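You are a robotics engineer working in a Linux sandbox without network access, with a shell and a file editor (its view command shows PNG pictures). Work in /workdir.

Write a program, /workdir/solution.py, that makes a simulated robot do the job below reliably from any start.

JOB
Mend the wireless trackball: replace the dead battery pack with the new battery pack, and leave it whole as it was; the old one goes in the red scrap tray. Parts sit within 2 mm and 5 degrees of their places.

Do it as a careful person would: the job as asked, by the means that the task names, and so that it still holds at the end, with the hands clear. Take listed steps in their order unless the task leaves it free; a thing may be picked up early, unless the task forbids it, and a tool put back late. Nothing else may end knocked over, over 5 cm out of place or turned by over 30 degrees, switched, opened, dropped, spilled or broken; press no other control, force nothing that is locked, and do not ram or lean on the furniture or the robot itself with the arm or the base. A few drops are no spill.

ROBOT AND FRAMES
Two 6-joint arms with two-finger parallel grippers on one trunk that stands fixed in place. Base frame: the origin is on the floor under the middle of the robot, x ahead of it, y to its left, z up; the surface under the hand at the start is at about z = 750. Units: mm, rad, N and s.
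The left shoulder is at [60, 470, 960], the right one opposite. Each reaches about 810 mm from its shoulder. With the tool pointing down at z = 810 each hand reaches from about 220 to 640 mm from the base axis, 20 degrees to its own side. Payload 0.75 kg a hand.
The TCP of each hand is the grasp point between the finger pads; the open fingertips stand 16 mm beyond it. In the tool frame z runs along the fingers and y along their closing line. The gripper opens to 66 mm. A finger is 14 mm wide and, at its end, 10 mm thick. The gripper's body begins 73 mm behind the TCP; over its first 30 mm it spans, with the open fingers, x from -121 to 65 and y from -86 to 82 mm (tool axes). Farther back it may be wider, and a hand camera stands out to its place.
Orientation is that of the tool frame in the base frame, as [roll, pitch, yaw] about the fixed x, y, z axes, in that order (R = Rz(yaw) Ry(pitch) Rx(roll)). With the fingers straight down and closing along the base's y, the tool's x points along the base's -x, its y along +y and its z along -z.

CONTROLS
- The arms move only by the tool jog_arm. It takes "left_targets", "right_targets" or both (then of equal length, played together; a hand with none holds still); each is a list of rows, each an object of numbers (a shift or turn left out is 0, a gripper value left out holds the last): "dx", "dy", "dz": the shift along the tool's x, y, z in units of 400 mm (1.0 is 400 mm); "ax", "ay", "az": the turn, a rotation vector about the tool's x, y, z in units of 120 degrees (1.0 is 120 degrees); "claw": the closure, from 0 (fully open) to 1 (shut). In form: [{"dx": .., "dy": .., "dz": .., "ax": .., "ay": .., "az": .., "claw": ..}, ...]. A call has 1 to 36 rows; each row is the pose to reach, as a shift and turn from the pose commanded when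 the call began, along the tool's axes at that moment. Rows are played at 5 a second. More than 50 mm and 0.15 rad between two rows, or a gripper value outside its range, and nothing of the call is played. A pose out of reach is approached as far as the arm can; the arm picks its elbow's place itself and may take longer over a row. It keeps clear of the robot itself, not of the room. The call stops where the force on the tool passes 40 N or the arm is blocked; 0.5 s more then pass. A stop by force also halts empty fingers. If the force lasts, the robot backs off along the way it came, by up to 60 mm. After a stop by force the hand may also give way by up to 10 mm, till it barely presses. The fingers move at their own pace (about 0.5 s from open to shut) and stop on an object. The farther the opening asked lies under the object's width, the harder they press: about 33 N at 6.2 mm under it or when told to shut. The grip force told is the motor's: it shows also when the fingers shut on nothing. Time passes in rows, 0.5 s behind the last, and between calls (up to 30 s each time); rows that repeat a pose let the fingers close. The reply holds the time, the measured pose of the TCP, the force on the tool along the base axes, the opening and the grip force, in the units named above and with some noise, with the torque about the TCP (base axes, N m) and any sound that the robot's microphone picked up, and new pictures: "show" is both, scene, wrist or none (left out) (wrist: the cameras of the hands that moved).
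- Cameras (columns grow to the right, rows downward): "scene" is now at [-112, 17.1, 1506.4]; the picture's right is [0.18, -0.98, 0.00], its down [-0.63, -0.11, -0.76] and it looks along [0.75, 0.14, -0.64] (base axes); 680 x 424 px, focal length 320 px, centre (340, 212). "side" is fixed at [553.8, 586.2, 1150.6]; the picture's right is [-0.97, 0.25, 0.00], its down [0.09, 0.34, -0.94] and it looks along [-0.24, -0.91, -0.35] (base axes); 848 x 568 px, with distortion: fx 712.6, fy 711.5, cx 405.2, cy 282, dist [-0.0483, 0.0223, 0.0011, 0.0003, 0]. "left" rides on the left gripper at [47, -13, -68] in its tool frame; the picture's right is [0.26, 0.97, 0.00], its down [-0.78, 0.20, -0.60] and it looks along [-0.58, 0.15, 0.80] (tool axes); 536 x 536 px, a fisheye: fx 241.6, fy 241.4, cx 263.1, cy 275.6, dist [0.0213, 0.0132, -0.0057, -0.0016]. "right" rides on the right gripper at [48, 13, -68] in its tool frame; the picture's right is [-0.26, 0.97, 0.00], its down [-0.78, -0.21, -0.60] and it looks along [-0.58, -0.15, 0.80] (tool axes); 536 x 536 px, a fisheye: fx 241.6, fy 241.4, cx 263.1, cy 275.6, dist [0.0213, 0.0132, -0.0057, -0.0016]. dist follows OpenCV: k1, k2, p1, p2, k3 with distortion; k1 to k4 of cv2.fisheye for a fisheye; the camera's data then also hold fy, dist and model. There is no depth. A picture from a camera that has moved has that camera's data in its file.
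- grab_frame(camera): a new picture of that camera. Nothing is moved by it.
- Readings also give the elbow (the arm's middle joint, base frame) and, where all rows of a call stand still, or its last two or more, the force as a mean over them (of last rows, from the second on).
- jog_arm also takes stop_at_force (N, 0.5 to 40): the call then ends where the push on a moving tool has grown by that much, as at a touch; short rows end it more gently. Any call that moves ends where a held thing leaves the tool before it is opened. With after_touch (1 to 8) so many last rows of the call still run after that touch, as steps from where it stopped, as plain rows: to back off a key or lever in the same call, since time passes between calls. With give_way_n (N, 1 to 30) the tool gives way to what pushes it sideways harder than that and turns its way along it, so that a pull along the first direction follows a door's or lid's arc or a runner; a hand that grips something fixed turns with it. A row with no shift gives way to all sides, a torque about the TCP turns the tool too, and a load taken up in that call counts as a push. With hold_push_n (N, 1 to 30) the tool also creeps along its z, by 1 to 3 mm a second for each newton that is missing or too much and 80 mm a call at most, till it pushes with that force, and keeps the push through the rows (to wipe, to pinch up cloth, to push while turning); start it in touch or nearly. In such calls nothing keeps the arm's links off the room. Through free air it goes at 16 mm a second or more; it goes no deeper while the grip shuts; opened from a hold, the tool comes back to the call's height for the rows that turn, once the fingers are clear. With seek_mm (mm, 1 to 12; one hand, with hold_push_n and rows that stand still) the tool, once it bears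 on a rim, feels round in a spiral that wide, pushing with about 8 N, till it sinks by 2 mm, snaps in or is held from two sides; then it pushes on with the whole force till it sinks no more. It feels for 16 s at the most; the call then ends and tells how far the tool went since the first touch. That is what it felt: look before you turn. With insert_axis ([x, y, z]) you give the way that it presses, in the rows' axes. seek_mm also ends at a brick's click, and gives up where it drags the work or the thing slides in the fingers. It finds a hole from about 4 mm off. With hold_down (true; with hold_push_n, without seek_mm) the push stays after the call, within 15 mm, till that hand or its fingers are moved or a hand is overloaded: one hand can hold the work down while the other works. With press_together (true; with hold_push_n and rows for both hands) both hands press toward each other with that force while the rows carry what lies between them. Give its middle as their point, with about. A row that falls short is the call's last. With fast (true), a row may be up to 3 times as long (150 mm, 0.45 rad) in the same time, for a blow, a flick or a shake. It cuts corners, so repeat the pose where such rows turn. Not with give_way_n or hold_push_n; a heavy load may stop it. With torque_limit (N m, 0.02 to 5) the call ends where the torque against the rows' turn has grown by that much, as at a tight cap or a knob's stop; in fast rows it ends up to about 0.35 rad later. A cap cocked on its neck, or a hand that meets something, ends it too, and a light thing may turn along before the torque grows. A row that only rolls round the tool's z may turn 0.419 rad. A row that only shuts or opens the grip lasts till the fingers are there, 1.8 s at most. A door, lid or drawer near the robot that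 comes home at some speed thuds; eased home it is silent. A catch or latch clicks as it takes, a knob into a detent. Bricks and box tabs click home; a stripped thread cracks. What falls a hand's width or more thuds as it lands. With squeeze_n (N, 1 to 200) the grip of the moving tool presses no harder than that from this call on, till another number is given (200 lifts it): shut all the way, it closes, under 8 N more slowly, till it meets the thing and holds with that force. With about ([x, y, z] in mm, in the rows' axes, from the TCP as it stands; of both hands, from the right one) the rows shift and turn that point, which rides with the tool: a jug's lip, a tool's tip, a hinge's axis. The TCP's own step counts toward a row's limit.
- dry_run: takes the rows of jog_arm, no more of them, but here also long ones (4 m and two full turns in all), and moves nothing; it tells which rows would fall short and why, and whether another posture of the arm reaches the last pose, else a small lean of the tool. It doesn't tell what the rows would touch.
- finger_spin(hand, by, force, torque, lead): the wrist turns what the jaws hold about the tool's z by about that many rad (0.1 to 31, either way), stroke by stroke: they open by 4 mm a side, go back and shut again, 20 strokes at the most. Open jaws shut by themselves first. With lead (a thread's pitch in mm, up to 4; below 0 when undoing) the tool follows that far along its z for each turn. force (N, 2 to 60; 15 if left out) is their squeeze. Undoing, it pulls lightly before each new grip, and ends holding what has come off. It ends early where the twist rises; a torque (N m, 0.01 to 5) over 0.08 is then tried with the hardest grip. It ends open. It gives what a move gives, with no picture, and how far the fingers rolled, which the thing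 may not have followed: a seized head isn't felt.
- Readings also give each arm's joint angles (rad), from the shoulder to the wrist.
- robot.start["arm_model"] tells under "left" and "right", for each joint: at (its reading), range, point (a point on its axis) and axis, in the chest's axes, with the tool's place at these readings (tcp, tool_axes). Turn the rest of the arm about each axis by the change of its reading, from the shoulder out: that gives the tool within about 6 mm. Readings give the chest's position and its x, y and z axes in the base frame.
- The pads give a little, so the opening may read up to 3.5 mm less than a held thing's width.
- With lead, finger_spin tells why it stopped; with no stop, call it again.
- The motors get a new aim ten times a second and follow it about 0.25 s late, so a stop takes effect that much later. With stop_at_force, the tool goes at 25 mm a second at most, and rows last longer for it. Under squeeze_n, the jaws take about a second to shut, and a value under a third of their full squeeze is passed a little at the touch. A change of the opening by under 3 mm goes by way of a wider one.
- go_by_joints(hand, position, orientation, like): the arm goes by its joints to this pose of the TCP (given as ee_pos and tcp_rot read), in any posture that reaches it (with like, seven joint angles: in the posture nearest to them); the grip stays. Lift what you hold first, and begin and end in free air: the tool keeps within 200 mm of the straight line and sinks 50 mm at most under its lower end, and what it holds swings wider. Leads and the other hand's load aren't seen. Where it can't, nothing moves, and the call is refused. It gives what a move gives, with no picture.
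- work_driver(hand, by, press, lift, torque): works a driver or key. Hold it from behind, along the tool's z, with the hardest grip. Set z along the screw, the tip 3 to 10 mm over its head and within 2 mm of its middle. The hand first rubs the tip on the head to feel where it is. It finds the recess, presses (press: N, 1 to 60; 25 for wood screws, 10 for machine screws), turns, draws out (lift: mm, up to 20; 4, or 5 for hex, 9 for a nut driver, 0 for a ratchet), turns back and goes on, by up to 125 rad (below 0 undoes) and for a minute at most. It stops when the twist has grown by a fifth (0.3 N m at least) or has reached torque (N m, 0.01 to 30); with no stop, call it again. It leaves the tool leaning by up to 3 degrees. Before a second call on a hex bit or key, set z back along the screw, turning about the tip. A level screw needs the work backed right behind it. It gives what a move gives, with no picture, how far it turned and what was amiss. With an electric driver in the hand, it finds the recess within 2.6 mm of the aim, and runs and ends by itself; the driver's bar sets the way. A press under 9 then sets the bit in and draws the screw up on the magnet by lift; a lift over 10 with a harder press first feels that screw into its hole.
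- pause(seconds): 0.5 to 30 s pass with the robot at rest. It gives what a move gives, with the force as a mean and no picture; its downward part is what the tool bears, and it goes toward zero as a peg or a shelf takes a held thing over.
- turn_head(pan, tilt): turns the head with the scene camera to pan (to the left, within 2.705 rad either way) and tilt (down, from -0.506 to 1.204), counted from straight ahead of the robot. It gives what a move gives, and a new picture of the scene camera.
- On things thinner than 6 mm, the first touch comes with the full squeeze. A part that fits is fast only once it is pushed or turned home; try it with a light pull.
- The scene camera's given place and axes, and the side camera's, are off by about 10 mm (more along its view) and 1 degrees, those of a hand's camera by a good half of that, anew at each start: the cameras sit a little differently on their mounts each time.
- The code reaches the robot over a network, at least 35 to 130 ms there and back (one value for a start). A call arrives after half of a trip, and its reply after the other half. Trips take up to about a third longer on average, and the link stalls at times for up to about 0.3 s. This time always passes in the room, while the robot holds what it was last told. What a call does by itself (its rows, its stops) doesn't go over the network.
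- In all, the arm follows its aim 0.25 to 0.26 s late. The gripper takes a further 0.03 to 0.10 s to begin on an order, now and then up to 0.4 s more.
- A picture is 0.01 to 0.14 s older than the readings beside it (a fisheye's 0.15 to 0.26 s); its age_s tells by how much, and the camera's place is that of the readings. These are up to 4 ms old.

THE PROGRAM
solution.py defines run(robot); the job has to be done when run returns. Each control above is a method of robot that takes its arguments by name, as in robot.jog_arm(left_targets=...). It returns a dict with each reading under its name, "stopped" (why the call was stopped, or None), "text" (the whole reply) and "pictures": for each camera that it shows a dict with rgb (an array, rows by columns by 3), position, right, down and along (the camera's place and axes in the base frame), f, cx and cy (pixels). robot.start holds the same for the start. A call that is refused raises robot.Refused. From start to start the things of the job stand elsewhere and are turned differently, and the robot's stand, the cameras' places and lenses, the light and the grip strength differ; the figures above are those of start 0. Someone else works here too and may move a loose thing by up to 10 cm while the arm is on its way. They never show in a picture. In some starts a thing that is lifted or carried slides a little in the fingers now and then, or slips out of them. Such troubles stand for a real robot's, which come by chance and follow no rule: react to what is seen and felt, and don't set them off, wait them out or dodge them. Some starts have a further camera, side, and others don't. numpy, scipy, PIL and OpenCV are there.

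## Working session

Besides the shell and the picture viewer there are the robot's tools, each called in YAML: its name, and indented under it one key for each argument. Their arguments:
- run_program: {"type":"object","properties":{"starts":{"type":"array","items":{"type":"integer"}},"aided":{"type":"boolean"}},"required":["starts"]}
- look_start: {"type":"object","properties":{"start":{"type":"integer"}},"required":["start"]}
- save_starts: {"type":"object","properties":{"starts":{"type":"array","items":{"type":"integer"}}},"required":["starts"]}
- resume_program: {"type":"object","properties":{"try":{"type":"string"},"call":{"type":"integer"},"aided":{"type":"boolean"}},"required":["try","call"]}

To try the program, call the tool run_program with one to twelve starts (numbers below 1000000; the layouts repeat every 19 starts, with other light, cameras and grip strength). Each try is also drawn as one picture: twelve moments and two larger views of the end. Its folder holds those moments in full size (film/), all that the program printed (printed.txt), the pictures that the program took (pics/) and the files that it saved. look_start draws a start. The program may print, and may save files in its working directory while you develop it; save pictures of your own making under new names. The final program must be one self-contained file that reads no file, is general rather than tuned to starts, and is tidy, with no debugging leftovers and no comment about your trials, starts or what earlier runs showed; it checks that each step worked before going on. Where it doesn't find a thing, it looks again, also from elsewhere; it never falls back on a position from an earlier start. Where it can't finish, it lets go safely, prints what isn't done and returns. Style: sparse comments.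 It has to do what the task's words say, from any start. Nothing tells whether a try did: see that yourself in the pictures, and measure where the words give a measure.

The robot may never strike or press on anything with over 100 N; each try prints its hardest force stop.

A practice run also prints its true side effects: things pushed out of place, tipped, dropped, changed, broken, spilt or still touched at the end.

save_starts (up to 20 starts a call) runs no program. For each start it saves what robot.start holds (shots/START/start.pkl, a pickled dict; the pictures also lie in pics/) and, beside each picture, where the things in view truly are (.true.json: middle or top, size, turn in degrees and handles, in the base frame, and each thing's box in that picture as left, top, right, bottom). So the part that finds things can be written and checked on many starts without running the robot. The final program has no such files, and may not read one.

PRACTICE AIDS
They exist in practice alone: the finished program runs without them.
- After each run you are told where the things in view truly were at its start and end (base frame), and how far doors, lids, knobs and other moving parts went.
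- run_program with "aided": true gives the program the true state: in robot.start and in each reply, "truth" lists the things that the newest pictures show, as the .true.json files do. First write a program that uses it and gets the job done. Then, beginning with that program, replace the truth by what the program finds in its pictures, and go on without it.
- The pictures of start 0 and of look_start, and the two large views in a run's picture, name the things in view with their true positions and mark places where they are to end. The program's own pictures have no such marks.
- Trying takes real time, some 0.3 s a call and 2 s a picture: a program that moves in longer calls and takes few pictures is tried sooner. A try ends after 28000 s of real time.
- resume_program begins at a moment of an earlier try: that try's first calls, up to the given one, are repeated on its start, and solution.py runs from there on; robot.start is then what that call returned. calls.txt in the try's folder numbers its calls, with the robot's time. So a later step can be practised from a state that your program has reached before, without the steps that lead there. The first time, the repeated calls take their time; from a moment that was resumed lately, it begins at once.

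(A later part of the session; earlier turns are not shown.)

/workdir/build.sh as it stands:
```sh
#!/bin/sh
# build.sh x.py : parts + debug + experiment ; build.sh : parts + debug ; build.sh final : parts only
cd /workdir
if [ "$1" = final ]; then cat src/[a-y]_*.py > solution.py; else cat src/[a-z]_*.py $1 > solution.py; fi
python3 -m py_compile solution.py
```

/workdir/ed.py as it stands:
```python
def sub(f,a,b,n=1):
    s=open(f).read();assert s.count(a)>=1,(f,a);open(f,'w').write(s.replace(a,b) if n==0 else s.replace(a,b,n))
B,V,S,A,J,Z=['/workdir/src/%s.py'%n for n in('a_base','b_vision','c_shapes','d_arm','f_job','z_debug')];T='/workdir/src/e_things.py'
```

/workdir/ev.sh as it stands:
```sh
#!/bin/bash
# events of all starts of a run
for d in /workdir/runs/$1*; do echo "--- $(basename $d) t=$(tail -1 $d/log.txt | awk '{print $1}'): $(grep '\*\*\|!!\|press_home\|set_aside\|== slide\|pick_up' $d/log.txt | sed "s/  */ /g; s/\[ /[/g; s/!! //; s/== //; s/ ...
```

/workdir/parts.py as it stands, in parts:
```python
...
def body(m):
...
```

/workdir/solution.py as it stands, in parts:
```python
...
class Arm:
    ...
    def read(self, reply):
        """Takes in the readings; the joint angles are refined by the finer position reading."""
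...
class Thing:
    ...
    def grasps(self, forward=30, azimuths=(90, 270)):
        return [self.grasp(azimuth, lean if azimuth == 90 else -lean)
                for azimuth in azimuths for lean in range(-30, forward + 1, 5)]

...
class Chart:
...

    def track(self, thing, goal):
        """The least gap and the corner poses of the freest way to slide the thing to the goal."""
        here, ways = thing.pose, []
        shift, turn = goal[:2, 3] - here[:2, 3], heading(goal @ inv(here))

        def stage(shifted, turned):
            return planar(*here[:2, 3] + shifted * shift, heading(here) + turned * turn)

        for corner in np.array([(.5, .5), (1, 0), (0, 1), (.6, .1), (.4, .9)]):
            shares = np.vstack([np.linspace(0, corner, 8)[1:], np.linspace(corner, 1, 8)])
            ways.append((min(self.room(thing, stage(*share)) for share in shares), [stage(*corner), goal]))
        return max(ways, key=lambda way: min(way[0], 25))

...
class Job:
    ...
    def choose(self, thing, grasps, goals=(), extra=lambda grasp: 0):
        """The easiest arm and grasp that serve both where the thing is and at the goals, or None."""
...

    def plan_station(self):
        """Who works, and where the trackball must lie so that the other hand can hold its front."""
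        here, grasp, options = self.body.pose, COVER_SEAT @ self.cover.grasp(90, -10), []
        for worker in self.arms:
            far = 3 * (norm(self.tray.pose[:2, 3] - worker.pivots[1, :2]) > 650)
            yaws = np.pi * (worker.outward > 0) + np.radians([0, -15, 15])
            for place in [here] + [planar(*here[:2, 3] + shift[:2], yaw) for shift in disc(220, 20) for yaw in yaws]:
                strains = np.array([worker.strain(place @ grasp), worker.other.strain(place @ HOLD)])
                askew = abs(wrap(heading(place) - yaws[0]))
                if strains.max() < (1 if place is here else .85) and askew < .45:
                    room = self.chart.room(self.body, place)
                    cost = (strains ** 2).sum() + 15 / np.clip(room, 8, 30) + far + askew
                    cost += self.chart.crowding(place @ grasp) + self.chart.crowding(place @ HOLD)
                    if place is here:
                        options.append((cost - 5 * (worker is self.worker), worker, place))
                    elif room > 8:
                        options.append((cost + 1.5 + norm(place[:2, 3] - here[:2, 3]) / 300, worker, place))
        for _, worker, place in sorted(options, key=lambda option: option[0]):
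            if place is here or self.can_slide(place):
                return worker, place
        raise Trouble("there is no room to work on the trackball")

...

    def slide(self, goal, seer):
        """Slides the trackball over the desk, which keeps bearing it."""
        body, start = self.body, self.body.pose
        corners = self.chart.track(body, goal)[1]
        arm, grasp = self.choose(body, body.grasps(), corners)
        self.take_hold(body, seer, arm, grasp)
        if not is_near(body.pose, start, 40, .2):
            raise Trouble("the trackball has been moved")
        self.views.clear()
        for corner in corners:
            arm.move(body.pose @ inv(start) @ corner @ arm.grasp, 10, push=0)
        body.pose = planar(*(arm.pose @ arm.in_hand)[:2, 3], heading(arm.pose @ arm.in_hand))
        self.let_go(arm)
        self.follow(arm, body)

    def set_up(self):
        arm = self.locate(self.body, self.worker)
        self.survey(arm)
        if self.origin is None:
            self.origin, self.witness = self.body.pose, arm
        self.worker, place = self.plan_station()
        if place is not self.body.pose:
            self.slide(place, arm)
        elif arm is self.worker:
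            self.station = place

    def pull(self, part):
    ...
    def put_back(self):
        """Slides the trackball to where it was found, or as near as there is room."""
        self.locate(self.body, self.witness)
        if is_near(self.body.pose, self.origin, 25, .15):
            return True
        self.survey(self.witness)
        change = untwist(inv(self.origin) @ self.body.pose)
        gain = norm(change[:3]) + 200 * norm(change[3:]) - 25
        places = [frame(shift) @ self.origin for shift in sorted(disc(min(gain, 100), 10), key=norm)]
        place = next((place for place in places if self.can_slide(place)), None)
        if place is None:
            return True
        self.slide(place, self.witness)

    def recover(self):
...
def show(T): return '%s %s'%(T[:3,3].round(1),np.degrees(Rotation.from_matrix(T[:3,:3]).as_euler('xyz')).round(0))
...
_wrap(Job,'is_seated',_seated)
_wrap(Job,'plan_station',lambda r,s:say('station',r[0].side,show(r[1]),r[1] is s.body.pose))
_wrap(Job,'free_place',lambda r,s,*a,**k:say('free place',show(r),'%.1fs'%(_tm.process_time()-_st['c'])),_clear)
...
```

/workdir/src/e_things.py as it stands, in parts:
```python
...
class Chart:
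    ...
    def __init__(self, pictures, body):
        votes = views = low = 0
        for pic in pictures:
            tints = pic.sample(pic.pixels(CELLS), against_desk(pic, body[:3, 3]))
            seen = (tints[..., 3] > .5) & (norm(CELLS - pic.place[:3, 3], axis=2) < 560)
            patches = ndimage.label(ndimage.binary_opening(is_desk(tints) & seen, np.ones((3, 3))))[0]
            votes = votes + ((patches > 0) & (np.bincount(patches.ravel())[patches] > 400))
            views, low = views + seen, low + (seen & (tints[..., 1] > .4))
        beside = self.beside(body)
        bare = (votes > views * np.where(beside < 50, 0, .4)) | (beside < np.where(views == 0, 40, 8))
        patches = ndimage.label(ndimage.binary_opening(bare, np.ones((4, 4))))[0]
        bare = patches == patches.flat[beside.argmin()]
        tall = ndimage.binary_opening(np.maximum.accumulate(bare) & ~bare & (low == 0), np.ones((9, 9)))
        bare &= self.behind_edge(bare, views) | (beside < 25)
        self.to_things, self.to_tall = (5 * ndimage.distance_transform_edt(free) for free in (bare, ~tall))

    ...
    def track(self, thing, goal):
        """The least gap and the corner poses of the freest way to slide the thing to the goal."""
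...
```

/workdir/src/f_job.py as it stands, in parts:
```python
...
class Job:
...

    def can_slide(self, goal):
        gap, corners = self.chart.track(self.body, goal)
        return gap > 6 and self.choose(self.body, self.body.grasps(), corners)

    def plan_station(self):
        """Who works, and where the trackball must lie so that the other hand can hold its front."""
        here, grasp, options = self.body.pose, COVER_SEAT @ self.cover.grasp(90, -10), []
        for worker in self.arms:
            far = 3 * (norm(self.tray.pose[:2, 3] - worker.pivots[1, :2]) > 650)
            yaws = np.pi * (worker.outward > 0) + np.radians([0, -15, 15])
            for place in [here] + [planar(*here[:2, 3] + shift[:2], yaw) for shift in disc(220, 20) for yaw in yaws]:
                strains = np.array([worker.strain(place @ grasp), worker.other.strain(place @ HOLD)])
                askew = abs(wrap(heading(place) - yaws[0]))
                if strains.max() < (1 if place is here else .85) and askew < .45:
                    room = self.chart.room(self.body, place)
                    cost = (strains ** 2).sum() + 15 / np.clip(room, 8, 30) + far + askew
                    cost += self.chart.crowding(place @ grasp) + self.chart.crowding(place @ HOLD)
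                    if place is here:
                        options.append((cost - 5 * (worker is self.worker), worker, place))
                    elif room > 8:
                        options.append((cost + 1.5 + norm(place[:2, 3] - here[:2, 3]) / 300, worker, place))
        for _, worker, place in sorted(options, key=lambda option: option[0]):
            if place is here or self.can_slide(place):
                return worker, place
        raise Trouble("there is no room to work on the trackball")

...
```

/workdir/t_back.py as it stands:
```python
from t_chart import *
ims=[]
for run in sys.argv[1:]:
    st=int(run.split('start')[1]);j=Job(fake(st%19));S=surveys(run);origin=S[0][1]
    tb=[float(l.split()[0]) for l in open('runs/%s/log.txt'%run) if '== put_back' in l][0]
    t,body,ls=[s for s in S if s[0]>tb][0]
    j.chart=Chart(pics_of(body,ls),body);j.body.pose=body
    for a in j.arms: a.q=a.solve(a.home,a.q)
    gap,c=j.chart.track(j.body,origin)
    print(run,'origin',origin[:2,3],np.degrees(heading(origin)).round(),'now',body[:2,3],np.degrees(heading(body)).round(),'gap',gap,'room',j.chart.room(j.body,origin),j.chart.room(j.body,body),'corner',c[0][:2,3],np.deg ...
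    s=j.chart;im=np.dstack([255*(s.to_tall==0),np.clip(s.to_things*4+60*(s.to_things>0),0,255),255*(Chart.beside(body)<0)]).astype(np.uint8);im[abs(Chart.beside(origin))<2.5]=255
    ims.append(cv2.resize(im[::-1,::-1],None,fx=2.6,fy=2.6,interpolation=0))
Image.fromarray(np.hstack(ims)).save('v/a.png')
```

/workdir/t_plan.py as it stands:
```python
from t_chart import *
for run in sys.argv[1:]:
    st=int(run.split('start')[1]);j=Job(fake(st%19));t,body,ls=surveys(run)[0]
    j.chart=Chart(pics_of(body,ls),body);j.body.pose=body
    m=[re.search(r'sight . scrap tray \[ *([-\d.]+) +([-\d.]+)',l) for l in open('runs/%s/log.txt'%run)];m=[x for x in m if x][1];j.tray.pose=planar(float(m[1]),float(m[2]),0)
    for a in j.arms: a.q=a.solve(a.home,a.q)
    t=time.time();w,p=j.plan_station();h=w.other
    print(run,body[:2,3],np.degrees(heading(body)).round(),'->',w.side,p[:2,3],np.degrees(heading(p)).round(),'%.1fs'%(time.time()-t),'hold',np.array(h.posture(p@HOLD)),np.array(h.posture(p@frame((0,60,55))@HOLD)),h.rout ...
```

View /workdir/v/a.png

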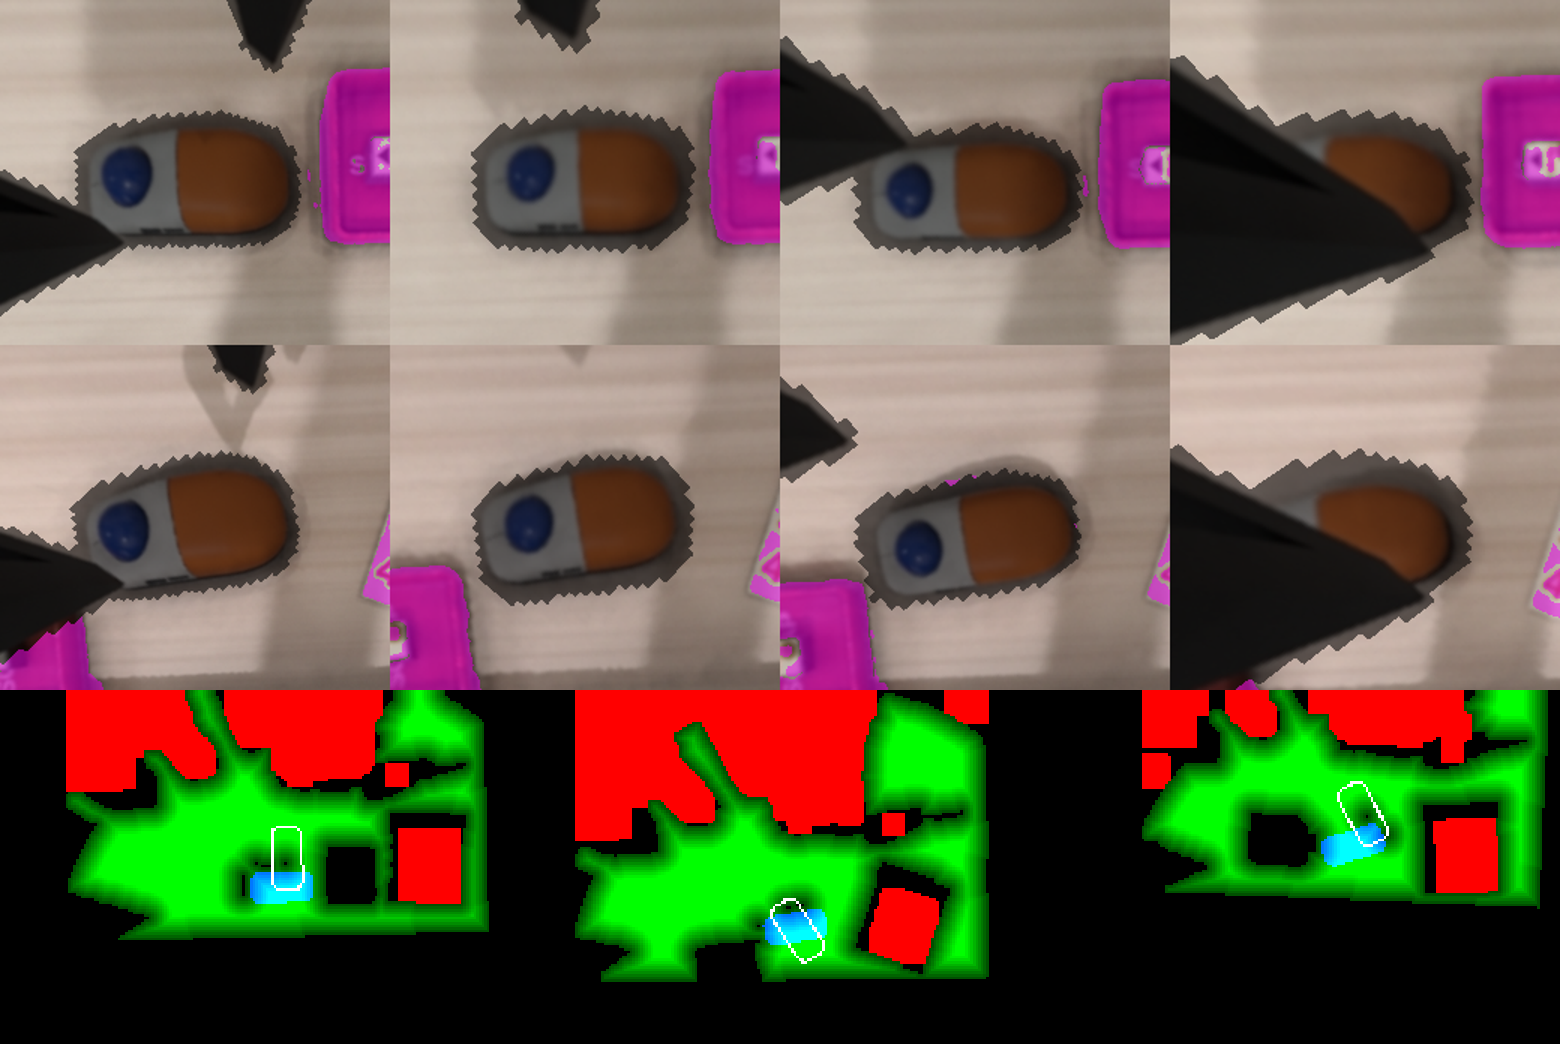

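```bash
cd /workdir; python3 - <<'EOF'
from ed import *
sub(T,'''        patches = ndimage.label(ndimage.binary_opening(bare, np.ones((4, 4))))[0]
''','''        bare = ~ndimage.binary_opening(~bare, np.ones((2, 2)))
        patches = ndimage.label(ndimage.binary_opening(bare, np.ones((4, 4))))[0]
''')
sub(T,'''            patches = ndimage.label(ndimage.binary_opening(is_desk''','''            seen = ndimage.binary_opening(seen, np.ones((3, 3)))
            patches = ndimage.label(ndimage.binary_opening(is_desk''')
sub(J,'''    def can_slide(self, goal):
        gap, corners = self.chart.track(self.body, goal)
        return gap > 6 and''','''    def can_slide(self, goal, least=6):
        gap, corners = self.chart.track(self.body, goal)
        return gap > least and''')
sub(J,'''        for _, worker, place in sorted(options, key=lambda option: option[0]):
            if place is here or self.can_slide(place):
                return worker, place
''','''        for least in (6, 1):
            for _, worker, place in sorted(options, key=lambda option: option[0]):
                if place is here or self.can_slide(place, least):
                    return worker, place
''')
EOF
python3 t_plan.py $(cd runs; ls -d 029* 028_start0 028_start13) | cut -c1-130;  python3 t_back.py 029_start5 029_start11 028_start0; ./build.sh
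```

```text
028_start0 [ 560.2 -122.2] -62.0 -> right [ 500.2 -102.2] 15.0 1.1s hold [559.59  -1.14   0.46  -1.41] [506.72  -1.31   0.48  -1.6
028_start13 [400.4 -58.5] -102.0 -> right [380.4 -38.5] 0.0 1.3s hold [459.5   -1.62   0.61  -2.14] [416.78  -1.52   0.68  -2.11] 
029_start1 [450.5  51.3] -95.0 -> right [410.5  11.3] 0.0 2.6s hold [448.47  -1.56   0.7   -2.18] [411.95  -1.44   0.78  -2.13] Tr
029_start10 [341.6 -53. ] -134.0 -> right [341.6 -33. ] 0.0 2.7s hold [429.    -1.78   0.59  -2.29] [383.78  -1.65   0.65  -2.22] 
029_start11 [336.6 -35.4] -57.0 -> left [396.6  44.6] 180.0 2.4s hold [475.06   1.54   0.62   2.06] [433.08   1.46   0.7    2.05] 
029_start12 [295.6  82.6] -97.0 -> left [335.6  62.6] 180.0 1.6s hold [447.85   1.76   0.54   2.21] [400.33   1.65   0.6    2.17] 
029_start18 [438.5  88.5] -17.0 -> right [398.5 -31.5] 0.0 3.0s hold [467.29  -1.56   0.64  -2.1 ] [426.38  -1.47   0.71  -2.08] T
029_start2 [393.3   2.4] -93.0 -> right [373.3   2.4] 0.0 3.3s hold [425.88  -1.69   0.66  -2.28] [385.85  -1.55   0.73  -2.21] Tr
029_start4 [456.2 -58.6] -83.0 -> right [396.2 -58.6] 0.0 2.5s hold [484.6   -1.52   0.61  -2.01] [441.6   -1.45   0.68  -2.01] Tr
029_start5 [474.9 -53.1] -88.0 -> right [394.9 -33.1] 0.0 1.4s hold [465.83  -1.57   0.63  -2.11] [424.55  -1.48   0.71  -2.08] Tr
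029_start5 origin [474.9 -53.1] -88.0 now [418.7 -43.6] 2.0 gap 25.39806269289656 room 39.86999188969851 25.24799665553097 corner [418.7 -43.6] -88.0 True True
029_start11 origin [336.6 -35.4] -57.0 now [342.2 -31.8] 10.0 gap 25.115190758827563 room 39.56237025127894 24.750478377353115 corner [339.4 -33.6] -24.0 True True
028_start0 origin [ 560.2 -122.2] -62.0 now [ 500.2 -103.5] 17.0 gap 15.038727958212093 room 61.407722198528916 12.367299386783515 corner [ 560.2 -122.2] 17.0 False True
```

```bash
cd /workdir; python3 - <<'EOF'
from ed import *
sub(T,'''    def track(self, thing, goal):
        """The least gap and the corner poses of the freest way to slide the thing to the goal."""''','''    def tracks(self, thing, goal):
        """Ways to slide the thing to the goal, the freest first: the least gap and the corner poses of each."""''')
sub(T,"return max(ways, key=lambda way: min(way[0], 25))","return sorted(ways, key=lambda way: -min(way[0], 25))")
s=open(J).read()
a=s.index("    def can_slide(self"); b=s.index("    def plan_station(self")
s=s[:a]+'''    def plan_slide(self, goal, least=6):
        """The arm, the grasp and the corner poses by which the trackball can be slid to the goal, or None."""
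        for gap, corners in self.chart.tracks(self.body, goal):
            choice = gap > least and self.choose(self.body, self.body.grasps(), corners)
            if choice:
                return *choice, corners
        return None

'''+s[b:]
open(J,'w').write(s)
sub(J,'''"""Who works, and where the trackball must lie so that the other hand can hold its front."""''','''"""Who works, and the slide, if any, that lets the other hand hold the trackball's front."""''')
sub(J,'''                if place is here or self.can_slide(place, least):
                    return worker, place
''','''                plan = None if place is here else self.plan_slide(place, least)
                if plan or place is here:
                    return worker, plan
''')
sub(J,"    def slide(self, goal, seer):","    def slide(self, seer, arm, grasp, corners):")
sub(J,'''        corners = self.chart.track(body, goal)[1]
        arm, grasp = self.choose(body, body.grasps(), corners)
''','')
sub(J,'''        self.worker, place = self.plan_station()
        if place is not self.body.pose:
            self.slide(place, arm)
        elif arm is self.worker:
            self.station = place
''','''        self.worker, plan = self.plan_station()
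        if plan:
            self.slide(arm, *plan)
        elif arm is self.worker:
            self.station = self.body.pose
''')
sub(J,'''        place = next((place for place in places if self.can_slide(place)), None)
        if place is None:
            return True
        self.slide(place, self.witness)
''','''        plan = next(filter(None, map(self.plan_slide, places)), None)
        if plan is None:
            return True
        self.slide(self.witness, *plan)
''')
sub(Z,"show(r[1]),r[1] is s.body.pose))","r[1] and (r[1][0].side,show(r[1][2][0]),show(r[1][2][1]))))")
EOF
./build.sh; grep -n "can_slide\|\.track(" solution.py
```

```text
(no output)
```

run_program:
  starts: [105,113,119,121,122,128,129,131]

```text
start 105: the program ran to its end; ended at 444 s after 250 calls; force stops 0; side effects: none; picture: runs/030_start105/film.png
truly, at the start (base frame, mm): wireless trackball middle [346.0, -65.0, 772.0], turned -131.0 degrees; new battery pack middle [231.0, -43.0, 757.0], turned -88.0 degrees; palm cover middle [323.0, -45.0, 775.0], turned -131.0 degrees; red scrap tray top [290.0, -185.0, 754.0], turned -90.0 degrees; lid middle [570.0, -5.0, 960.0], turned -90.0 degrees; mug middle [510.0, 95.0, 797.0], turned -150.0 degrees; water bottle middle [570.0, -5.0, 856.0], turned -90.0 degrees; instruction card middle [327.0, -317.0, 751.0], turned -91.0 degrees; cross screwdriver middle [475.0, -315.0, 765.0], turned -76.0 degrees; sponge middle [468.0, 225.0, 766.0]; scrap tray middle [290.0, -185.0, 760.0], turned -90.0 degrees; print button middle [582.0, 204.0, 803.0], slid to -0.0 (shut 0.0, open 2.0); game case middle [550.0, -136.0, 785.0], turned -101.0 degrees; game case middle [550.0, -133.0, 771.0], turned -84.0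 degrees; game case middle [550.0, -130.0, 757.0], turned -95.0 degrees; label printer lid middle [659.0, 230.0, 833.0], turned to -0.0 degrees (shut 0.0, open 105.0)
truly, at the end (base frame, mm): wireless trackball middle [348.0, -60.0, 772.0], turned -136.0 degrees; new battery pack middle [332.0, -43.0, 765.0], turned -136.0 degrees; palm cover middle [327.0, -38.0, 775.0], turned -136.0 degrees; dead battery pack middle [290.0, -184.0, 761.0], turned 30.0 degrees; red scrap tray top [290.0, -185.0, 754.0], turned -90.0 degrees; instruction card middle [327.0, -317.0, 751.0], turned -91.0 degrees; red game controller right stick middle [521.0, 369.0, 801.0], turned to 0.0 degrees (shut -22.0, open 22.0); scrap tray middle [290.0, -185.0, 760.0], turned -90.0 degrees; red game controller direction pad middle [520.0, 421.0, 794.0], slid to -0.0 (shut 0.0, open 2.0); cross screwdriver middle [475.0, -315.0, 765.0], turned -76.0 degrees; red game controller middle [507.0, 395.0, 771.0], turned -90.0 degrees; red game controller left stick middle [544.0, 447.0, 796.0], turned to 0.0 degrees (shut -22.0, open 22.0); marker pen middle [475.0, 560.0, 759.0], turned -102.0 degrees; sponge middle [468.0, 225.0, 766.0]; drive duplicator middle [600.0, 550.0, 779.0], turned -90.0 degrees; solid state drive middle [500.0, 685.0, 753.0], turned -104.0 degrees
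truly, parts that move: print button slides from 0 (shut) to 2 (open) mm: -0 at the start, -0 to -0 on the way, -0 at the end; label printer lid turns from 0 (shut) to 105 (open) degrees: -0 at the start, -0 to -0 on the way, -0 at the end; red game controller right stick turns from -22 (shut) to 22 (open) degrees: 0 at the start, 0 to 0 on the way, 0 at the end; red game controller direction pad slides from 0 (shut) to 2 (open) mm: -0 at the start, -0 to -0 on the way, -0 at the end; red game controller left stick turns from -22 (shut) to 22 (open) degrees: 0 at the start, 0 to 0 on the way, 0 at the end; red game controller button 2 slides from 0 (shut) to 2 (open) mm: -0 at the start, -0 to -0 on the way, -0 at the end; red game controller button 1 slides from 0 (shut) to 2 (open) mm: -0 at the start, -0 to -0 on the way, -0 at the end; red game controller right shoulder button slides from 0 (shut) to 2 (open) mm: -0 at the start, -0 to -0 on the way, -0 at the end
Done.

start 113: the program ran to its end; ended at 422 s after 240 calls; force stops 0; side effects: none; picture: runs/030_start113/film.png
truly, at the start (base frame, mm): wireless trackball middle [448.0, 96.0, 772.0], turned -16.0 degrees; new battery pack middle [536.0, -37.0, 757.0], turned -53.0 degrees; palm cover middle [440.0, 67.0, 775.0], turned -16.0 degrees; red scrap tray top [460.0, -195.0, 754.0], turned 19.0 degrees; scrap tray middle [460.0, -195.0, 760.0], turned 19.0 degrees; sponge middle [618.0, 175.0, 766.0]; mug middle [660.0, 45.0, 797.0], turned -150.0 degrees; lid middle [720.0, -55.0, 960.0], turned -90.0 degrees; red game controller right stick middle [671.0, 319.0, 801.0], turned to 0.0 degrees (shut -22.0, open 22.0)
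truly, at the end (base frame, mm): wireless trackball middle [448.0, 100.0, 772.0], turned -17.0 degrees; new battery pack middle [441.0, 77.0, 765.0], turned -16.0 degrees; palm cover middle [439.0, 71.0, 775.0], turned -17.0 degrees; dead battery pack middle [460.0, -194.0, 761.0], turned 0.0 degrees; red scrap tray top [460.0, -195.0, 754.0], turned 19.0 degrees; instruction card middle [445.0, -406.0, 751.0], turned -91.0 degrees; scrap tray middle [460.0, -195.0, 760.0], turned 19.0 degrees; cross screwdriver middle [625.0, -365.0, 765.0], turned -76.0 degrees; marker pen middle [625.0, 510.0, 759.0], turned -102.0 degrees
truly, parts that move: red game controller right stick turns from -22 (shut) to 22 (open) degrees: 0 at the start, 0 to 0 on the way, 0 at the end; top pedestal drawer slides from 0 (shut) to 455 (open) mm: 0 at the start, 0 to 0 on the way, 0 at the end; print button slides from 0 (shut) to 2 (open) mm: -0 at the start, -0 to -0 on the way, -0 at the end; red game controller direction pad slides from 0 (shut) to 2 (open) mm: -0 at the start, -0 to -0 on the way, -0 at the end; red game controller left stick turns from -22 (shut) to 22 (open) degrees: 0 at the start, 0 to 0 on the way, 0 at the end; label printer lid turns from 0 (shut) to 105 (open) degrees: -0 at the start, -0 to -0 on the way, -0 at the end; red game controller button 3 slides from 0 (shut) to 2 (open) mm: -0 at the start, -0 to -0 on the way, -0 at the end; red game controller button 2 slides from 0 (shut) to 2 (open) mm: -0 at the start, -0 to -0 on the way, -0 at the end
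Done.

start 119: the program ran to its end; ended at 516 s after 290 calls; force stops 0; side effects: none; picture: runs/030_start119/film.png
truly, at the start (base frame, mm): wireless trackball middle [481.0, -56.0, 772.0], turned -88.0 degrees; new battery pack middle [518.0, 12.0, 757.0], turned -159.0 degrees; palm cover middle [450.0, -58.0, 775.0], turned -88.0 degrees; red scrap tray top [440.0, -185.0, 754.0], turned -90.0 degrees; scrap tray middle [440.0, -185.0, 760.0], turned -90.0 degrees; instruction card middle [473.0, -332.0, 751.0], turned -94.0 degrees; cross screwdriver middle [625.0, -315.0, 765.0], turned -76.0 degrees; lid middle [720.0, -5.0, 960.0], turned -90.0 degrees; game case middle [700.0, -136.0, 785.0], turned -101.0 degrees
truly, at the end (base frame, mm): wireless trackball middle [481.0, -63.0, 772.0], turned -89.0 degrees; new battery pack middle [457.0, -63.0, 765.0], turned -89.0 degrees; palm cover middle [450.0, -63.0, 775.0], turned -90.0 degrees; dead battery pack middle [440.0, -184.0, 761.0], turned -1.0 degrees; red scrap tray top [440.0, -185.0, 754.0], turned -90.0 degrees; instruction card middle [473.0, -332.0, 751.0], turned -94.0 degrees; scrap tray middle [440.0, -185.0, 760.0], turned -90.0 degrees; cross screwdriver middle [625.0, -315.0, 765.0], turned -76.0 degrees
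truly, parts that move: top pedestal drawer slides from 0 (shut) to 455 (open) mm: 0 at the start, 0 to 0 on the way, 0 at the end; print button slides from 0 (shut) to 2 (open) mm: -0 at the start, -0 to -0 on the way, -0 at the end; label printer lid turns from 0 (shut) to 105 (open) degrees: -0 at the start, -0 to -0 on the way, -0 at the end; red game controller right stick turns from -22 (shut) to 22 (open) degrees: 0 at the start, 0 to 0 on the way, 0 at the end; red game controller button 2 slides from 0 (shut) to 2 (open) mm: -0 at the start, -0 to -0 on the way, -0 at the end; red game controller button 3 slides from 0 (shut) to 2 (open) mm: -0 at the start, -0 to -0 on the way, -0 at the end; red game controller button 4 slides from 0 (shut) to 2 (open) mm: -0 at the start, -0 to -0 on the way, -0 at the end; red game controller home button slides from 0 (shut) to 2 (open) mm: -0 at the start, -0 to -0 on the way, -0 at the end
Done.

start 121: the program ran to its end; ended at 432 s after 248 calls; force stops 0; side effects: none; picture: runs/030_start121/film.png
truly, at the start (base frame, mm): wireless trackball middle [378.0, -26.0, 772.0], turned -116.0 degrees; new battery pack middle [398.0, 65.0, 757.0], turned 44.0 degrees; palm cover middle [351.0, -13.0, 775.0], turned -116.0 degrees; red scrap tray top [355.0, -184.0, 754.0], turned -40.0 degrees; sponge middle [518.0, 175.0, 766.0]; scrap tray middle [355.0, -184.0, 760.0], turned -40.0 degrees; mug middle [560.0, 45.0, 797.0], turned -150.0 degrees; lid middle [620.0, -55.0, 960.0], turned -90.0 degrees; instruction card middle [354.0, -373.0, 751.0], turned -102.0 degrees; print button middle [632.0, 154.0, 803.0], slid to -0.0 (shut 0.0, open 2.0); red game controller right stick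 middle [571.0, 319.0, 801.0], turned to 0.0 degrees (shut -22.0, open 22.0); water bottle middle [620.0, -55.0, 856.0], turned -90.0 degrees; cross screwdriver middle [525.0, -365.0, 765.0], turned -76.0 degrees; game case middle [600.0, -186.0, 785.0], turned -101.0 degrees; red game controller middle [557.0, 345.0, 771.0], turned -90.0 degrees; game case middle [600.0, -183.0, 771.0], turned -84.0 degrees
truly, at the end (base frame, mm): wireless trackball middle [375.0, -27.0, 772.0], turned -117.0 degrees; new battery pack middle [354.0, -16.0, 765.0], turned -117.0 degrees; palm cover middle [348.0, -12.0, 775.0], turned -118.0 degrees; dead battery pack middle [355.0, -184.0, 761.0], turned 4.0 degrees; red scrap tray top [355.0, -184.0, 754.0], turned -40.0 degrees; instruction card middle [354.0, -373.0, 751.0], turned -102.0 degrees; scrap tray middle [355.0, -184.0, 760.0], turned -40.0 degrees; cross screwdriver middle [525.0, -365.0, 765.0], turned -76.0 degrees; red game controller direction pad middle [570.0, 371.0, 794.0], slid to -0.0 (shut 0.0, open 2.0); red game controller right stick middle [571.0, 319.0, 801.0], turned to 0.0 degrees (shut -22.0, open 22.0); marker pen middle [525.0, 510.0, 759.0], turned -102.0 degrees; red game controller middle [557.0, 345.0, 771.0], turned -90.0 degrees; red game controller left stick middle [594.0, 397.0, 796.0], turned to 0.0 degrees (shut -22.0, open 22.0); sponge middle [518.0, 175.0, 766.0]; duplicator power switch middle [614.0, 551.0, 810.0], turned to -9.0 degrees (shut -9.0, open 9.0)
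truly, parts that move: print button slides from 0 (shut) to 2 (open) mm: -0 at the start, -0 to -0 on the way, -0 at the end; red game controller right stick turns from -22 (shut) to 22 (open) degrees: 0 at the start, 0 to 0 on the way, 0 at the end; red game controller direction pad slides from 0 (shut) to 2 (open) mm: -0 at the start, -0 to -0 on the way, -0 at the end; label printer lid turns from 0 (shut) to 105 (open) degrees: -0 at the start, -0 to -0 on the way, -0 at the end; red game controller left stick turns from -22 (shut) to 22 (open) degrees: 0 at the start, 0 to 0 on the way, 0 at the end; clone button slides from 0 (shut) to 2 (open) mm: -0 at the start, -0 to -0 on the way, -0 at the end; duplicator power switch turns from -9 (shut) to 9 (open) degrees: -9 at the start, -9 to -9 on the way, -9 at the end; red game controller button 3 slides from 0 (shut) to 2 (open) mm: -0 at the start, -0 to -0 on the way, -0 at the end
Done.

start 122: the program ran to its end; ended at 481 s after 269 calls; force stops 0; side effects: none; picture: runs/030_start122/film.png
truly, at the start (base frame, mm): wireless trackball middle [439.0, -1.0, 772.0], turned -91.0 degrees; new battery pack middle [467.0, 143.0, 757.0], turned 2.0 degrees; palm cover middle [409.0, 0.0, 775.0], turned -91.0 degrees; red scrap tray top [390.0, -135.0, 754.0], turned -90.0 degrees; scrap tray middle [390.0, -135.0, 760.0], turned -90.0 degrees; instruction card middle [389.0, -301.0, 751.0], turned -92.0 degrees; lid middle [670.0, 45.0, 960.0], turned -90.0 degrees; mug middle [610.0, 145.0, 797.0], turned -150.0 degrees; sponge middle [568.0, 275.0, 766.0]; cross screwdriver middle [575.0, -265.0, 765.0], turned -76.0 degrees; water bottle middle [670.0, 45.0, 856.0], turned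 -90.0 degrees; game case middle [650.0, -86.0, 785.0], turned -101.0 degrees; game case middle [650.0, -83.0, 771.0], turned -84.0 degrees; game case middle [650.0, -80.0, 757.0], turned -95.0 degrees; print button middle [682.0, 254.0, 803.0], slid to -0.0 (shut 0.0, open 2.0)
truly, at the end (base frame, mm): wireless trackball middle [438.0, 7.0, 772.0], turned -87.0 degrees; new battery pack middle [414.0, 5.0, 765.0], turned -87.0 degrees; palm cover middle [408.0, 5.0, 775.0], turned -86.0 degrees; dead battery pack middle [391.0, -139.0, 761.0], turned -3.0 degrees; red scrap tray top [390.0, -135.0, 754.0], turned -90.0 degrees; instruction card middle [389.0, -301.0, 751.0], turned -92.0 degrees; scrap tray middle [390.0, -135.0, 760.0], turned -90.0 degrees; sponge middle [568.0, 275.0, 766.0]; red game controller right stick middle [621.0, 419.0, 801.0], turned to 0.0 degrees (shut -22.0, open 22.0); cross screwdriver middle [575.0, -265.0, 765.0], turned -76.0 degrees; red game controller middle [607.0, 445.0, 771.0], turned -90.0 degrees
truly, parts that move: print button slides from 0 (shut) to 2 (open) mm: -0 at the start, -0 to -0 on the way, -0 at the end; red game controller right stick turns from -22 (shut) to 22 (open) degrees: 0 at the start, 0 to 0 on the way, 0 at the end; red game controller left stick turns from -22 (shut) to 22 (open) degrees: 0 at the start, 0 to 0 on the way, 0 at the end; red game controller direction pad slides from 0 (shut) to 2 (open) mm: -0 at the start, -0 to -0 on the way, -0 at the end; label printer lid turns from 0 (shut) to 105 (open) degrees: -0 at the start, -0 to -0 on the way, -0 at the end; red game controller button 2 slides from 0 (shut) to 2 (open) mm: -0 at the start, -0 to -0 on the way, -0 at the end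; red game controller home button slides from 0 (shut) to 2 (open) mm: -0 at the start, -0 to -0 on the way, -0 at the end; red game controller button 3 slides from 0 (shut) to 2 (open) mm: -0 at the start, -0 to -0 on the way, -0 at the end
Done.

start 128: the program ran to its end; ended at 477 s after 285 calls; force stops 0; side effects: none; picture: runs/030_start128/film.png
truly, at the start (base frame, mm): wireless trackball middle [420.0, -36.0, 772.0], turned -96.0 degrees; new battery pack middle [431.0, 93.0, 757.0], turned -172.0 degrees; palm cover middle [390.0, -33.0, 775.0], turned -96.0 degrees; red scrap tray top [288.0, -97.0, 754.0], turned -177.0 degrees; cross screwdriver middle [525.0, -315.0, 765.0], turned -76.0 degrees; instruction card middle [344.0, -358.0, 751.0], turned -90.0 degrees; game case middle [600.0, -136.0, 785.0], turned -101.0 degrees; lid middle [620.0, -5.0, 960.0], turned -90.0 degrees; game case middle [600.0, -133.0, 771.0], turned -84.0 degrees; scrap tray middle [288.0, -97.0, 760.0], turned -177.0 degrees; game case middle [600.0, -130.0, 757.0], turned -95.0 degrees; mug middle [560.0, 95.0, 797.0], turned -150.0 degrees; sponge middle [518.0, 225.0, 766.0]; water bottle middle [620.0, -5.0, 856.0], turned -90.0 degrees; print button middle [632.0, 204.0, 803.0], slid to -0.0 (shut 0.0, open 2.0); desk lamp middle [751.0, -340.0, 978.0], turned -90.0 degrees
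truly, at the end (base frame, mm): wireless trackball middle [416.0, -41.0, 772.0], turned -97.0 degrees; new battery pack middle [393.0, -38.0, 765.0], turned -96.0 degrees; palm cover middle [386.0, -37.0, 775.0], turned -99.0 degrees; dead battery pack middle [288.0, -96.0, 761.0], turned 12.0 degrees; red scrap tray top [288.0, -97.0, 754.0], turned -177.0 degrees; instruction card middle [344.0, -358.0, 751.0], turned -90.0 degrees; cross screwdriver middle [525.0, -315.0, 765.0], turned -76.0 degrees; red game controller right stick middle [571.0, 369.0, 801.0], turned to 0.0 degrees (shut -22.0, open 22.0); red game controller direction pad middle [569.0, 421.0, 794.0], slid to -0.0 (shut 0.0, open 2.0); red game controller middle [557.0, 395.0, 771.0], turned -90.0 degrees; scrap tray middle [288.0, -97.0, 760.0], turned -177.0 degrees; sponge middle [518.0, 225.0, 766.0]; red game controller left stick middle [594.0, 447.0, 796.0], turned to 0.0 degrees (shut -22.0, open 22.0); marker pen middle [525.0, 560.0, 759.0], turned -102.0 degrees
truly, parts that move: print button slides from 0 (shut) to 2 (open) mm: -0 at the start, -0 to -0 on the way, -0 at the end; red game controller right stick turns from -22 (shut) to 22 (open) degrees: 0 at the start, 0 to 0 on the way, 0 at the end; red game controller direction pad slides from 0 (shut) to 2 (open) mm: -0 at the start, -0 to -0 on the way, -0 at the end; red game controller left stick turns from -22 (shut) to 22 (open) degrees: 0 at the start, 0 to 0 on the way, 0 at the end; duplicator power switch turns from -9 (shut) to 9 (open) degrees: -9 at the start, -9 to -9 on the way, -9 at the end; label printer lid turns from 0 (shut) to 105 (open) degrees: -0 at the start, -0 to -0 on the way, -0 at the end; red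 game controller button 2 slides from 0 (shut) to 2 (open) mm: -0 at the start, -0 to -0 on the way, -0 at the end; red game controller right trigger button slides from 0 (shut) to 4 (open) mm: -0 at the start, -0 to -0 on the way, -0 at the end
Done.

start 129: the program ran to its end; ended at 571 s after 306 calls; force stops 0; side effects: none; picture: runs/030_start129/film.png
truly, at the start (base frame, mm): wireless trackball middle [373.0, 33.0, 772.0], turned -110.0 degrees; new battery pack middle [305.0, 207.0, 757.0], turned 49.0 degrees; palm cover middle [345.0, 43.0, 775.0], turned -110.0 degrees; red scrap tray top [340.0, -135.0, 754.0], turned -90.0 degrees; scrap tray middle [340.0, -135.0, 760.0], turned -90.0 degrees; sponge middle [518.0, 275.0, 766.0]; lid middle [620.0, 45.0, 960.0], turned -90.0 degrees; mug middle [560.0, 145.0, 797.0], turned -150.0 degrees; instruction card middle [344.0, -290.0, 751.0], turned -90.0 degrees; print button middle [632.0, 254.0, 803.0], slid to -0.0 (shut 0.0, open 2.0); water bottle middle [620.0, 45.0, 856.0], turned -90.0 degrees; game case middle [600.0, -86.0, 785.0], turned -101.0 degrees; cross screwdriver middle [525.0, -265.0, 765.0], turned -76.0 degrees; game case middle [600.0, -83.0, 771.0], turned -84.0 degrees; red game controller right stick middle [571.0, 419.0, 801.0], turned to 0.0 degrees (shut -22.0, open 22.0); game case middle [600.0, -80.0, 757.0], turned -95.0 degrees
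truly, at the end (base frame, mm): wireless trackball middle [378.0, 32.0, 772.0], turned -109.0 degrees; new battery pack middle [355.0, 40.0, 765.0], turned -109.0 degrees; palm cover middle [349.0, 42.0, 775.0], turned -109.0 degrees; dead battery pack middle [339.0, -137.0, 761.0], turned 11.0 degrees; red scrap tray top [340.0, -135.0, 754.0], turned -90.0 degrees; instruction card middle [344.0, -290.0, 751.0], turned -90.0 degrees; sponge middle [518.0, 275.0, 766.0]; red game controller right stick middle [571.0, 419.0, 801.0], turned to 0.0 degrees (shut -22.0, open 22.0); scrap tray middle [340.0, -135.0, 760.0], turned -90.0 degrees; cross screwdriver middle [525.0, -265.0, 765.0], turned -76.0 degrees; red game controller middle [557.0, 445.0, 771.0], turned -90.0 degrees; marker pen middle [525.0, 610.0, 759.0], turned -102.0 degrees; print button middle [632.0, 254.0, 803.0], slid to -0.0 (shut 0.0, open 2.0); mug middle [560.0, 145.0, 797.0], turned -150.0 degrees
truly, parts that move: print button slides from 0 (shut) to 2 (open) mm: -0 at the start, -0 to -0 on the way, -0 at the end; red game controller right stick turns from -22 (shut) to 22 (open) degrees: 0 at the start, 0 to 0 on the way, 0 at the end; label printer lid turns from 0 (shut) to 105 (open) degrees: -0 at the start, -0 to -0 on the way, -0 at the end; red game controller direction pad slides from 0 (shut) to 2 (open) mm: -0 at the start, -0 to -0 on the way, -0 at the end; red game controller left stick turns from -22 (shut) to 22 (open) degrees: 0 at the start, 0 to 0 on the way, 0 at the end; red game controller button 2 slides from 0 (shut) to 2 (open) mm: -0 at the start, -0 to -0 on the way, -0 at the end; screen cleaner spray bottle trigger turns from 0 (shut) to 20 (open) degrees: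 -0 at the start, -0 to -0 on the way, -0 at the end; red game controller button 3 slides from 0 (shut) to 2 (open) mm: -0 at the start, -0 to -0 on the way, -0 at the end
Done.

start 131: the program ran to its end; ended at 444 s after 247 calls; force stops 0; side effects: none; picture: runs/030_start131/film.png
truly, at the start (base frame, mm): wireless trackball middle [453.0, 62.0, 772.0], turned -82.0 degrees; new battery pack middle [358.0, -76.0, 757.0], turned -7.0 degrees; palm cover middle [423.0, 57.0, 775.0], turned -82.0 degrees; red scrap tray top [351.0, -182.0, 754.0], turned 9.0 degrees; scrap tray middle [351.0, -182.0, 760.0], turned 9.0 degrees; instruction card middle [391.0, -338.0, 751.0], turned -84.0 degrees; lid middle [670.0, -55.0, 960.0], turned -90.0 degrees; game case middle [650.0, -186.0, 785.0], turned -101.0 degrees; water bottle middle [670.0, -55.0, 856.0], turned -90.0 degrees; game case middle [650.0, -183.0, 771.0], turned -84.0 degrees; game case middle [650.0, -180.0, 757.0], turned -95.0 degrees; cross screwdriver middle [575.0, -365.0, 765.0], turned -76.0 degrees; mug middle [610.0, 45.0, 797.0], turned -150.0 degrees; sponge middle [568.0, 175.0, 766.0]; red game controller right stick middle [621.0, 319.0, 801.0], turned to 0.0 degrees (shut -22.0, open 22.0); print button middle [682.0, 154.0, 803.0], slid to -0.0 (shut 0.0, open 2.0)
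truly, at the end (base frame, mm): wireless trackball middle [454.0, 67.0, 772.0], turned -85.0 degrees; new battery pack middle [430.0, 65.0, 765.0], turned -85.0 degrees; palm cover middle [423.0, 64.0, 775.0], turned -85.0 degrees; dead battery pack middle [353.0, -180.0, 761.0], turned 19.0 degrees; red scrap tray top [351.0, -182.0, 754.0], turned 9.0 degrees; instruction card middle [391.0, -338.0, 751.0], turned -84.0 degrees; scrap tray middle [351.0, -182.0, 760.0], turned 9.0 degrees; cross screwdriver middle [575.0, -365.0, 765.0], turned -76.0 degrees; marker pen middle [575.0, 510.0, 759.0], turned -102.0 degrees; red game controller direction pad middle [620.0, 371.0, 794.0], slid to -0.0 (shut 0.0, open 2.0); red game controller right stick middle [621.0, 319.0, 801.0], turned to 0.0 degrees (shut -22.0, open 22.0); red game controller home button middle [630.0, 345.0, 791.0], slid to -0.0 (shut 0.0, open 2.0); red game controller middle [607.0, 345.0, 771.0], turned -90.0 degrees; red game controller left stick middle [644.0, 397.0, 796.0], turned to 0.0 degrees (shut -22.0, open 22.0); red game controller button 3 middle [630.0, 293.0, 791.0], slid to -0.0 (shut 0.0, open 2.0); red game controller button 4 middle [641.0, 304.0, 789.0], slid to -0.0 (shut 0.0, open 2.0)
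truly, parts that move: red game controller right stick turns from -22 (shut) to 22 (open) degrees: 0 at the start, 0 to 0 on the way, 0 at the end; print button slides from 0 (shut) to 2 (open) mm: -0 at the start, -0 to -0 on the way, -0 at the end; red game controller direction pad slides from 0 (shut) to 2 (open) mm: -0 at the start, -0 to -0 on the way, -0 at the end; red game controller left stick turns from -22 (shut) to 22 (open) degrees: 0 at the start, 0 to 0 on the way, 0 at the end; clone button slides from 0 (shut) to 2 (open) mm: -0 at the start, -0 to -0 on the way, -0 at the end; label printer lid turns from 0 (shut) to 105 (open) degrees: -0 at the start, -0 to -0 on the way, -0 at the end; red game controller button 3 slides from 0 (shut) to 2 (open) mm: -0 at the start, -0 to -0 on the way, -0 at the end; red game controller button 2 slides from 0 (shut) to 2 (open) mm: -0 at the start, -0 to -0 on the way, -0 at the end
Done.
```

```bash
cd /workdir && cp -r src src_v2 2>/dev/null; ls; wc -l src/*.py; W=60 ./ev.sh 030 | head -120
```

```text
__pycache__
ba.py
build.sh
data.py
data_left.txt
data_right.txt
dev.py
ed.py
ev.sh
eye.py
fing.py
fit1.py
fit2.py
fit3.py
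fit4.py
fit5.py
fit6.py
lg.sh
lib.py
looks.py
m1.pkl
m2.pkl
mont.py
parts.py
pics
rl.sh
runs
s1.pkl
s2.pkl
shots
solution.py
src
src_v1
src_v2
start0
state1.pkl
state2.pkl
state3.pkl
state4.pkl
summ.py
t_back.py
t_back2.py
t_c2.py
t_c3.py
t_chart.py
t_feel.py
t_mask.py
t_match.py
t_plan.py
t_search.py
t_tint.py
tbmodel.py
v
views.pkl
views_all.pkl
views_open.pkl
vis.py
x.py
x1.py
x2.py
zoom.py
   82 src/a_base.py
  237 src/b_vision.py
   98 src/c_shapes.py
  242 src/d_arm.py
  138 src/e_things.py
  639 src/f_job.py
   74 src/z_debug.py
 1510 total
--- 030_start105 t=444.0:  33 slide right right ; 133 pop ; 143 set_aside right; 224 pop ; 254 pick_up new pack; 322 press_home new pack; 333 snap ; 335 pick_up cover; 380 snap ; 407 slide right right ;
--- 030_start113 t=422.5:  34 slide left left ; 142 pop ; 151 set_aside right; 224 pop ; 256 pick_up new pack; 308 snap ; 312 pick_up cover; 357 snap ; 382 slide left left ;
--- 030_start119 t=516.1:  33 slide right right ; 135 pop ; 148 set_aside right; 229 pop ; 263 pick_up new pack; 311 unsuited [0.1 0.2 -4.1] [-179. 30. -90.]; 311 set_aside left; 328 pick_up new pack; 390 press_home new pack; 403 snap ; 405 pick_up cover; 457 snap ; 480 slide right right ;
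--- 030_start121 t=431.6:  30 slide right right ; 130 pop ; 142 set_aside right; 211 pop ; 245 pick_up new pack; 297 press_home new pack; 326 snap ; 327 pick_up cover; 370 snap ; 392 slide right right ;
--- 030_start122 t=481.1:  34 slide left right ; 139 pop ; 152 set_aside right; 229 pop ; 262 pick_up new pack; 318 press_home new pack; 345 snap ; 348 pick_up cover; 403 snap ; 430 slide left right ;
--- 030_start128 t=476.6:  32 slide right right ; 128 pop ; 140 set_aside right; 194 pop ; 236 pick_up new pack; 289 unsuited [-1.1 0.1 -1.7] [180. -18. -180.]; 289 set_aside left; 301 pick_up new pack; 363 press_home new pack; 374 snap ; 376 pick_up cover; 418 snap ; 440 slide right right ;
--- 030_start129 t=571.3:  36 slide left left ; 136 pop ; 148 set_aside right; 172 pick_up cover; 253 set_aside right; 316 pop ; 359 pick_up new pack; 408 press_home new pack; 432 snap ; 434 pick_up cover; 506 snap ; 530 slide left left ;
--- 030_start131 t=444.3:  35 slide left left ; 139 pop ; 151 set_aside right; 229 pop ; 262 pick_up new pack; 310 press_home new pack; 326 snap ; 328 pick_up cover; 377 snap ; 403 slide left left ;
```

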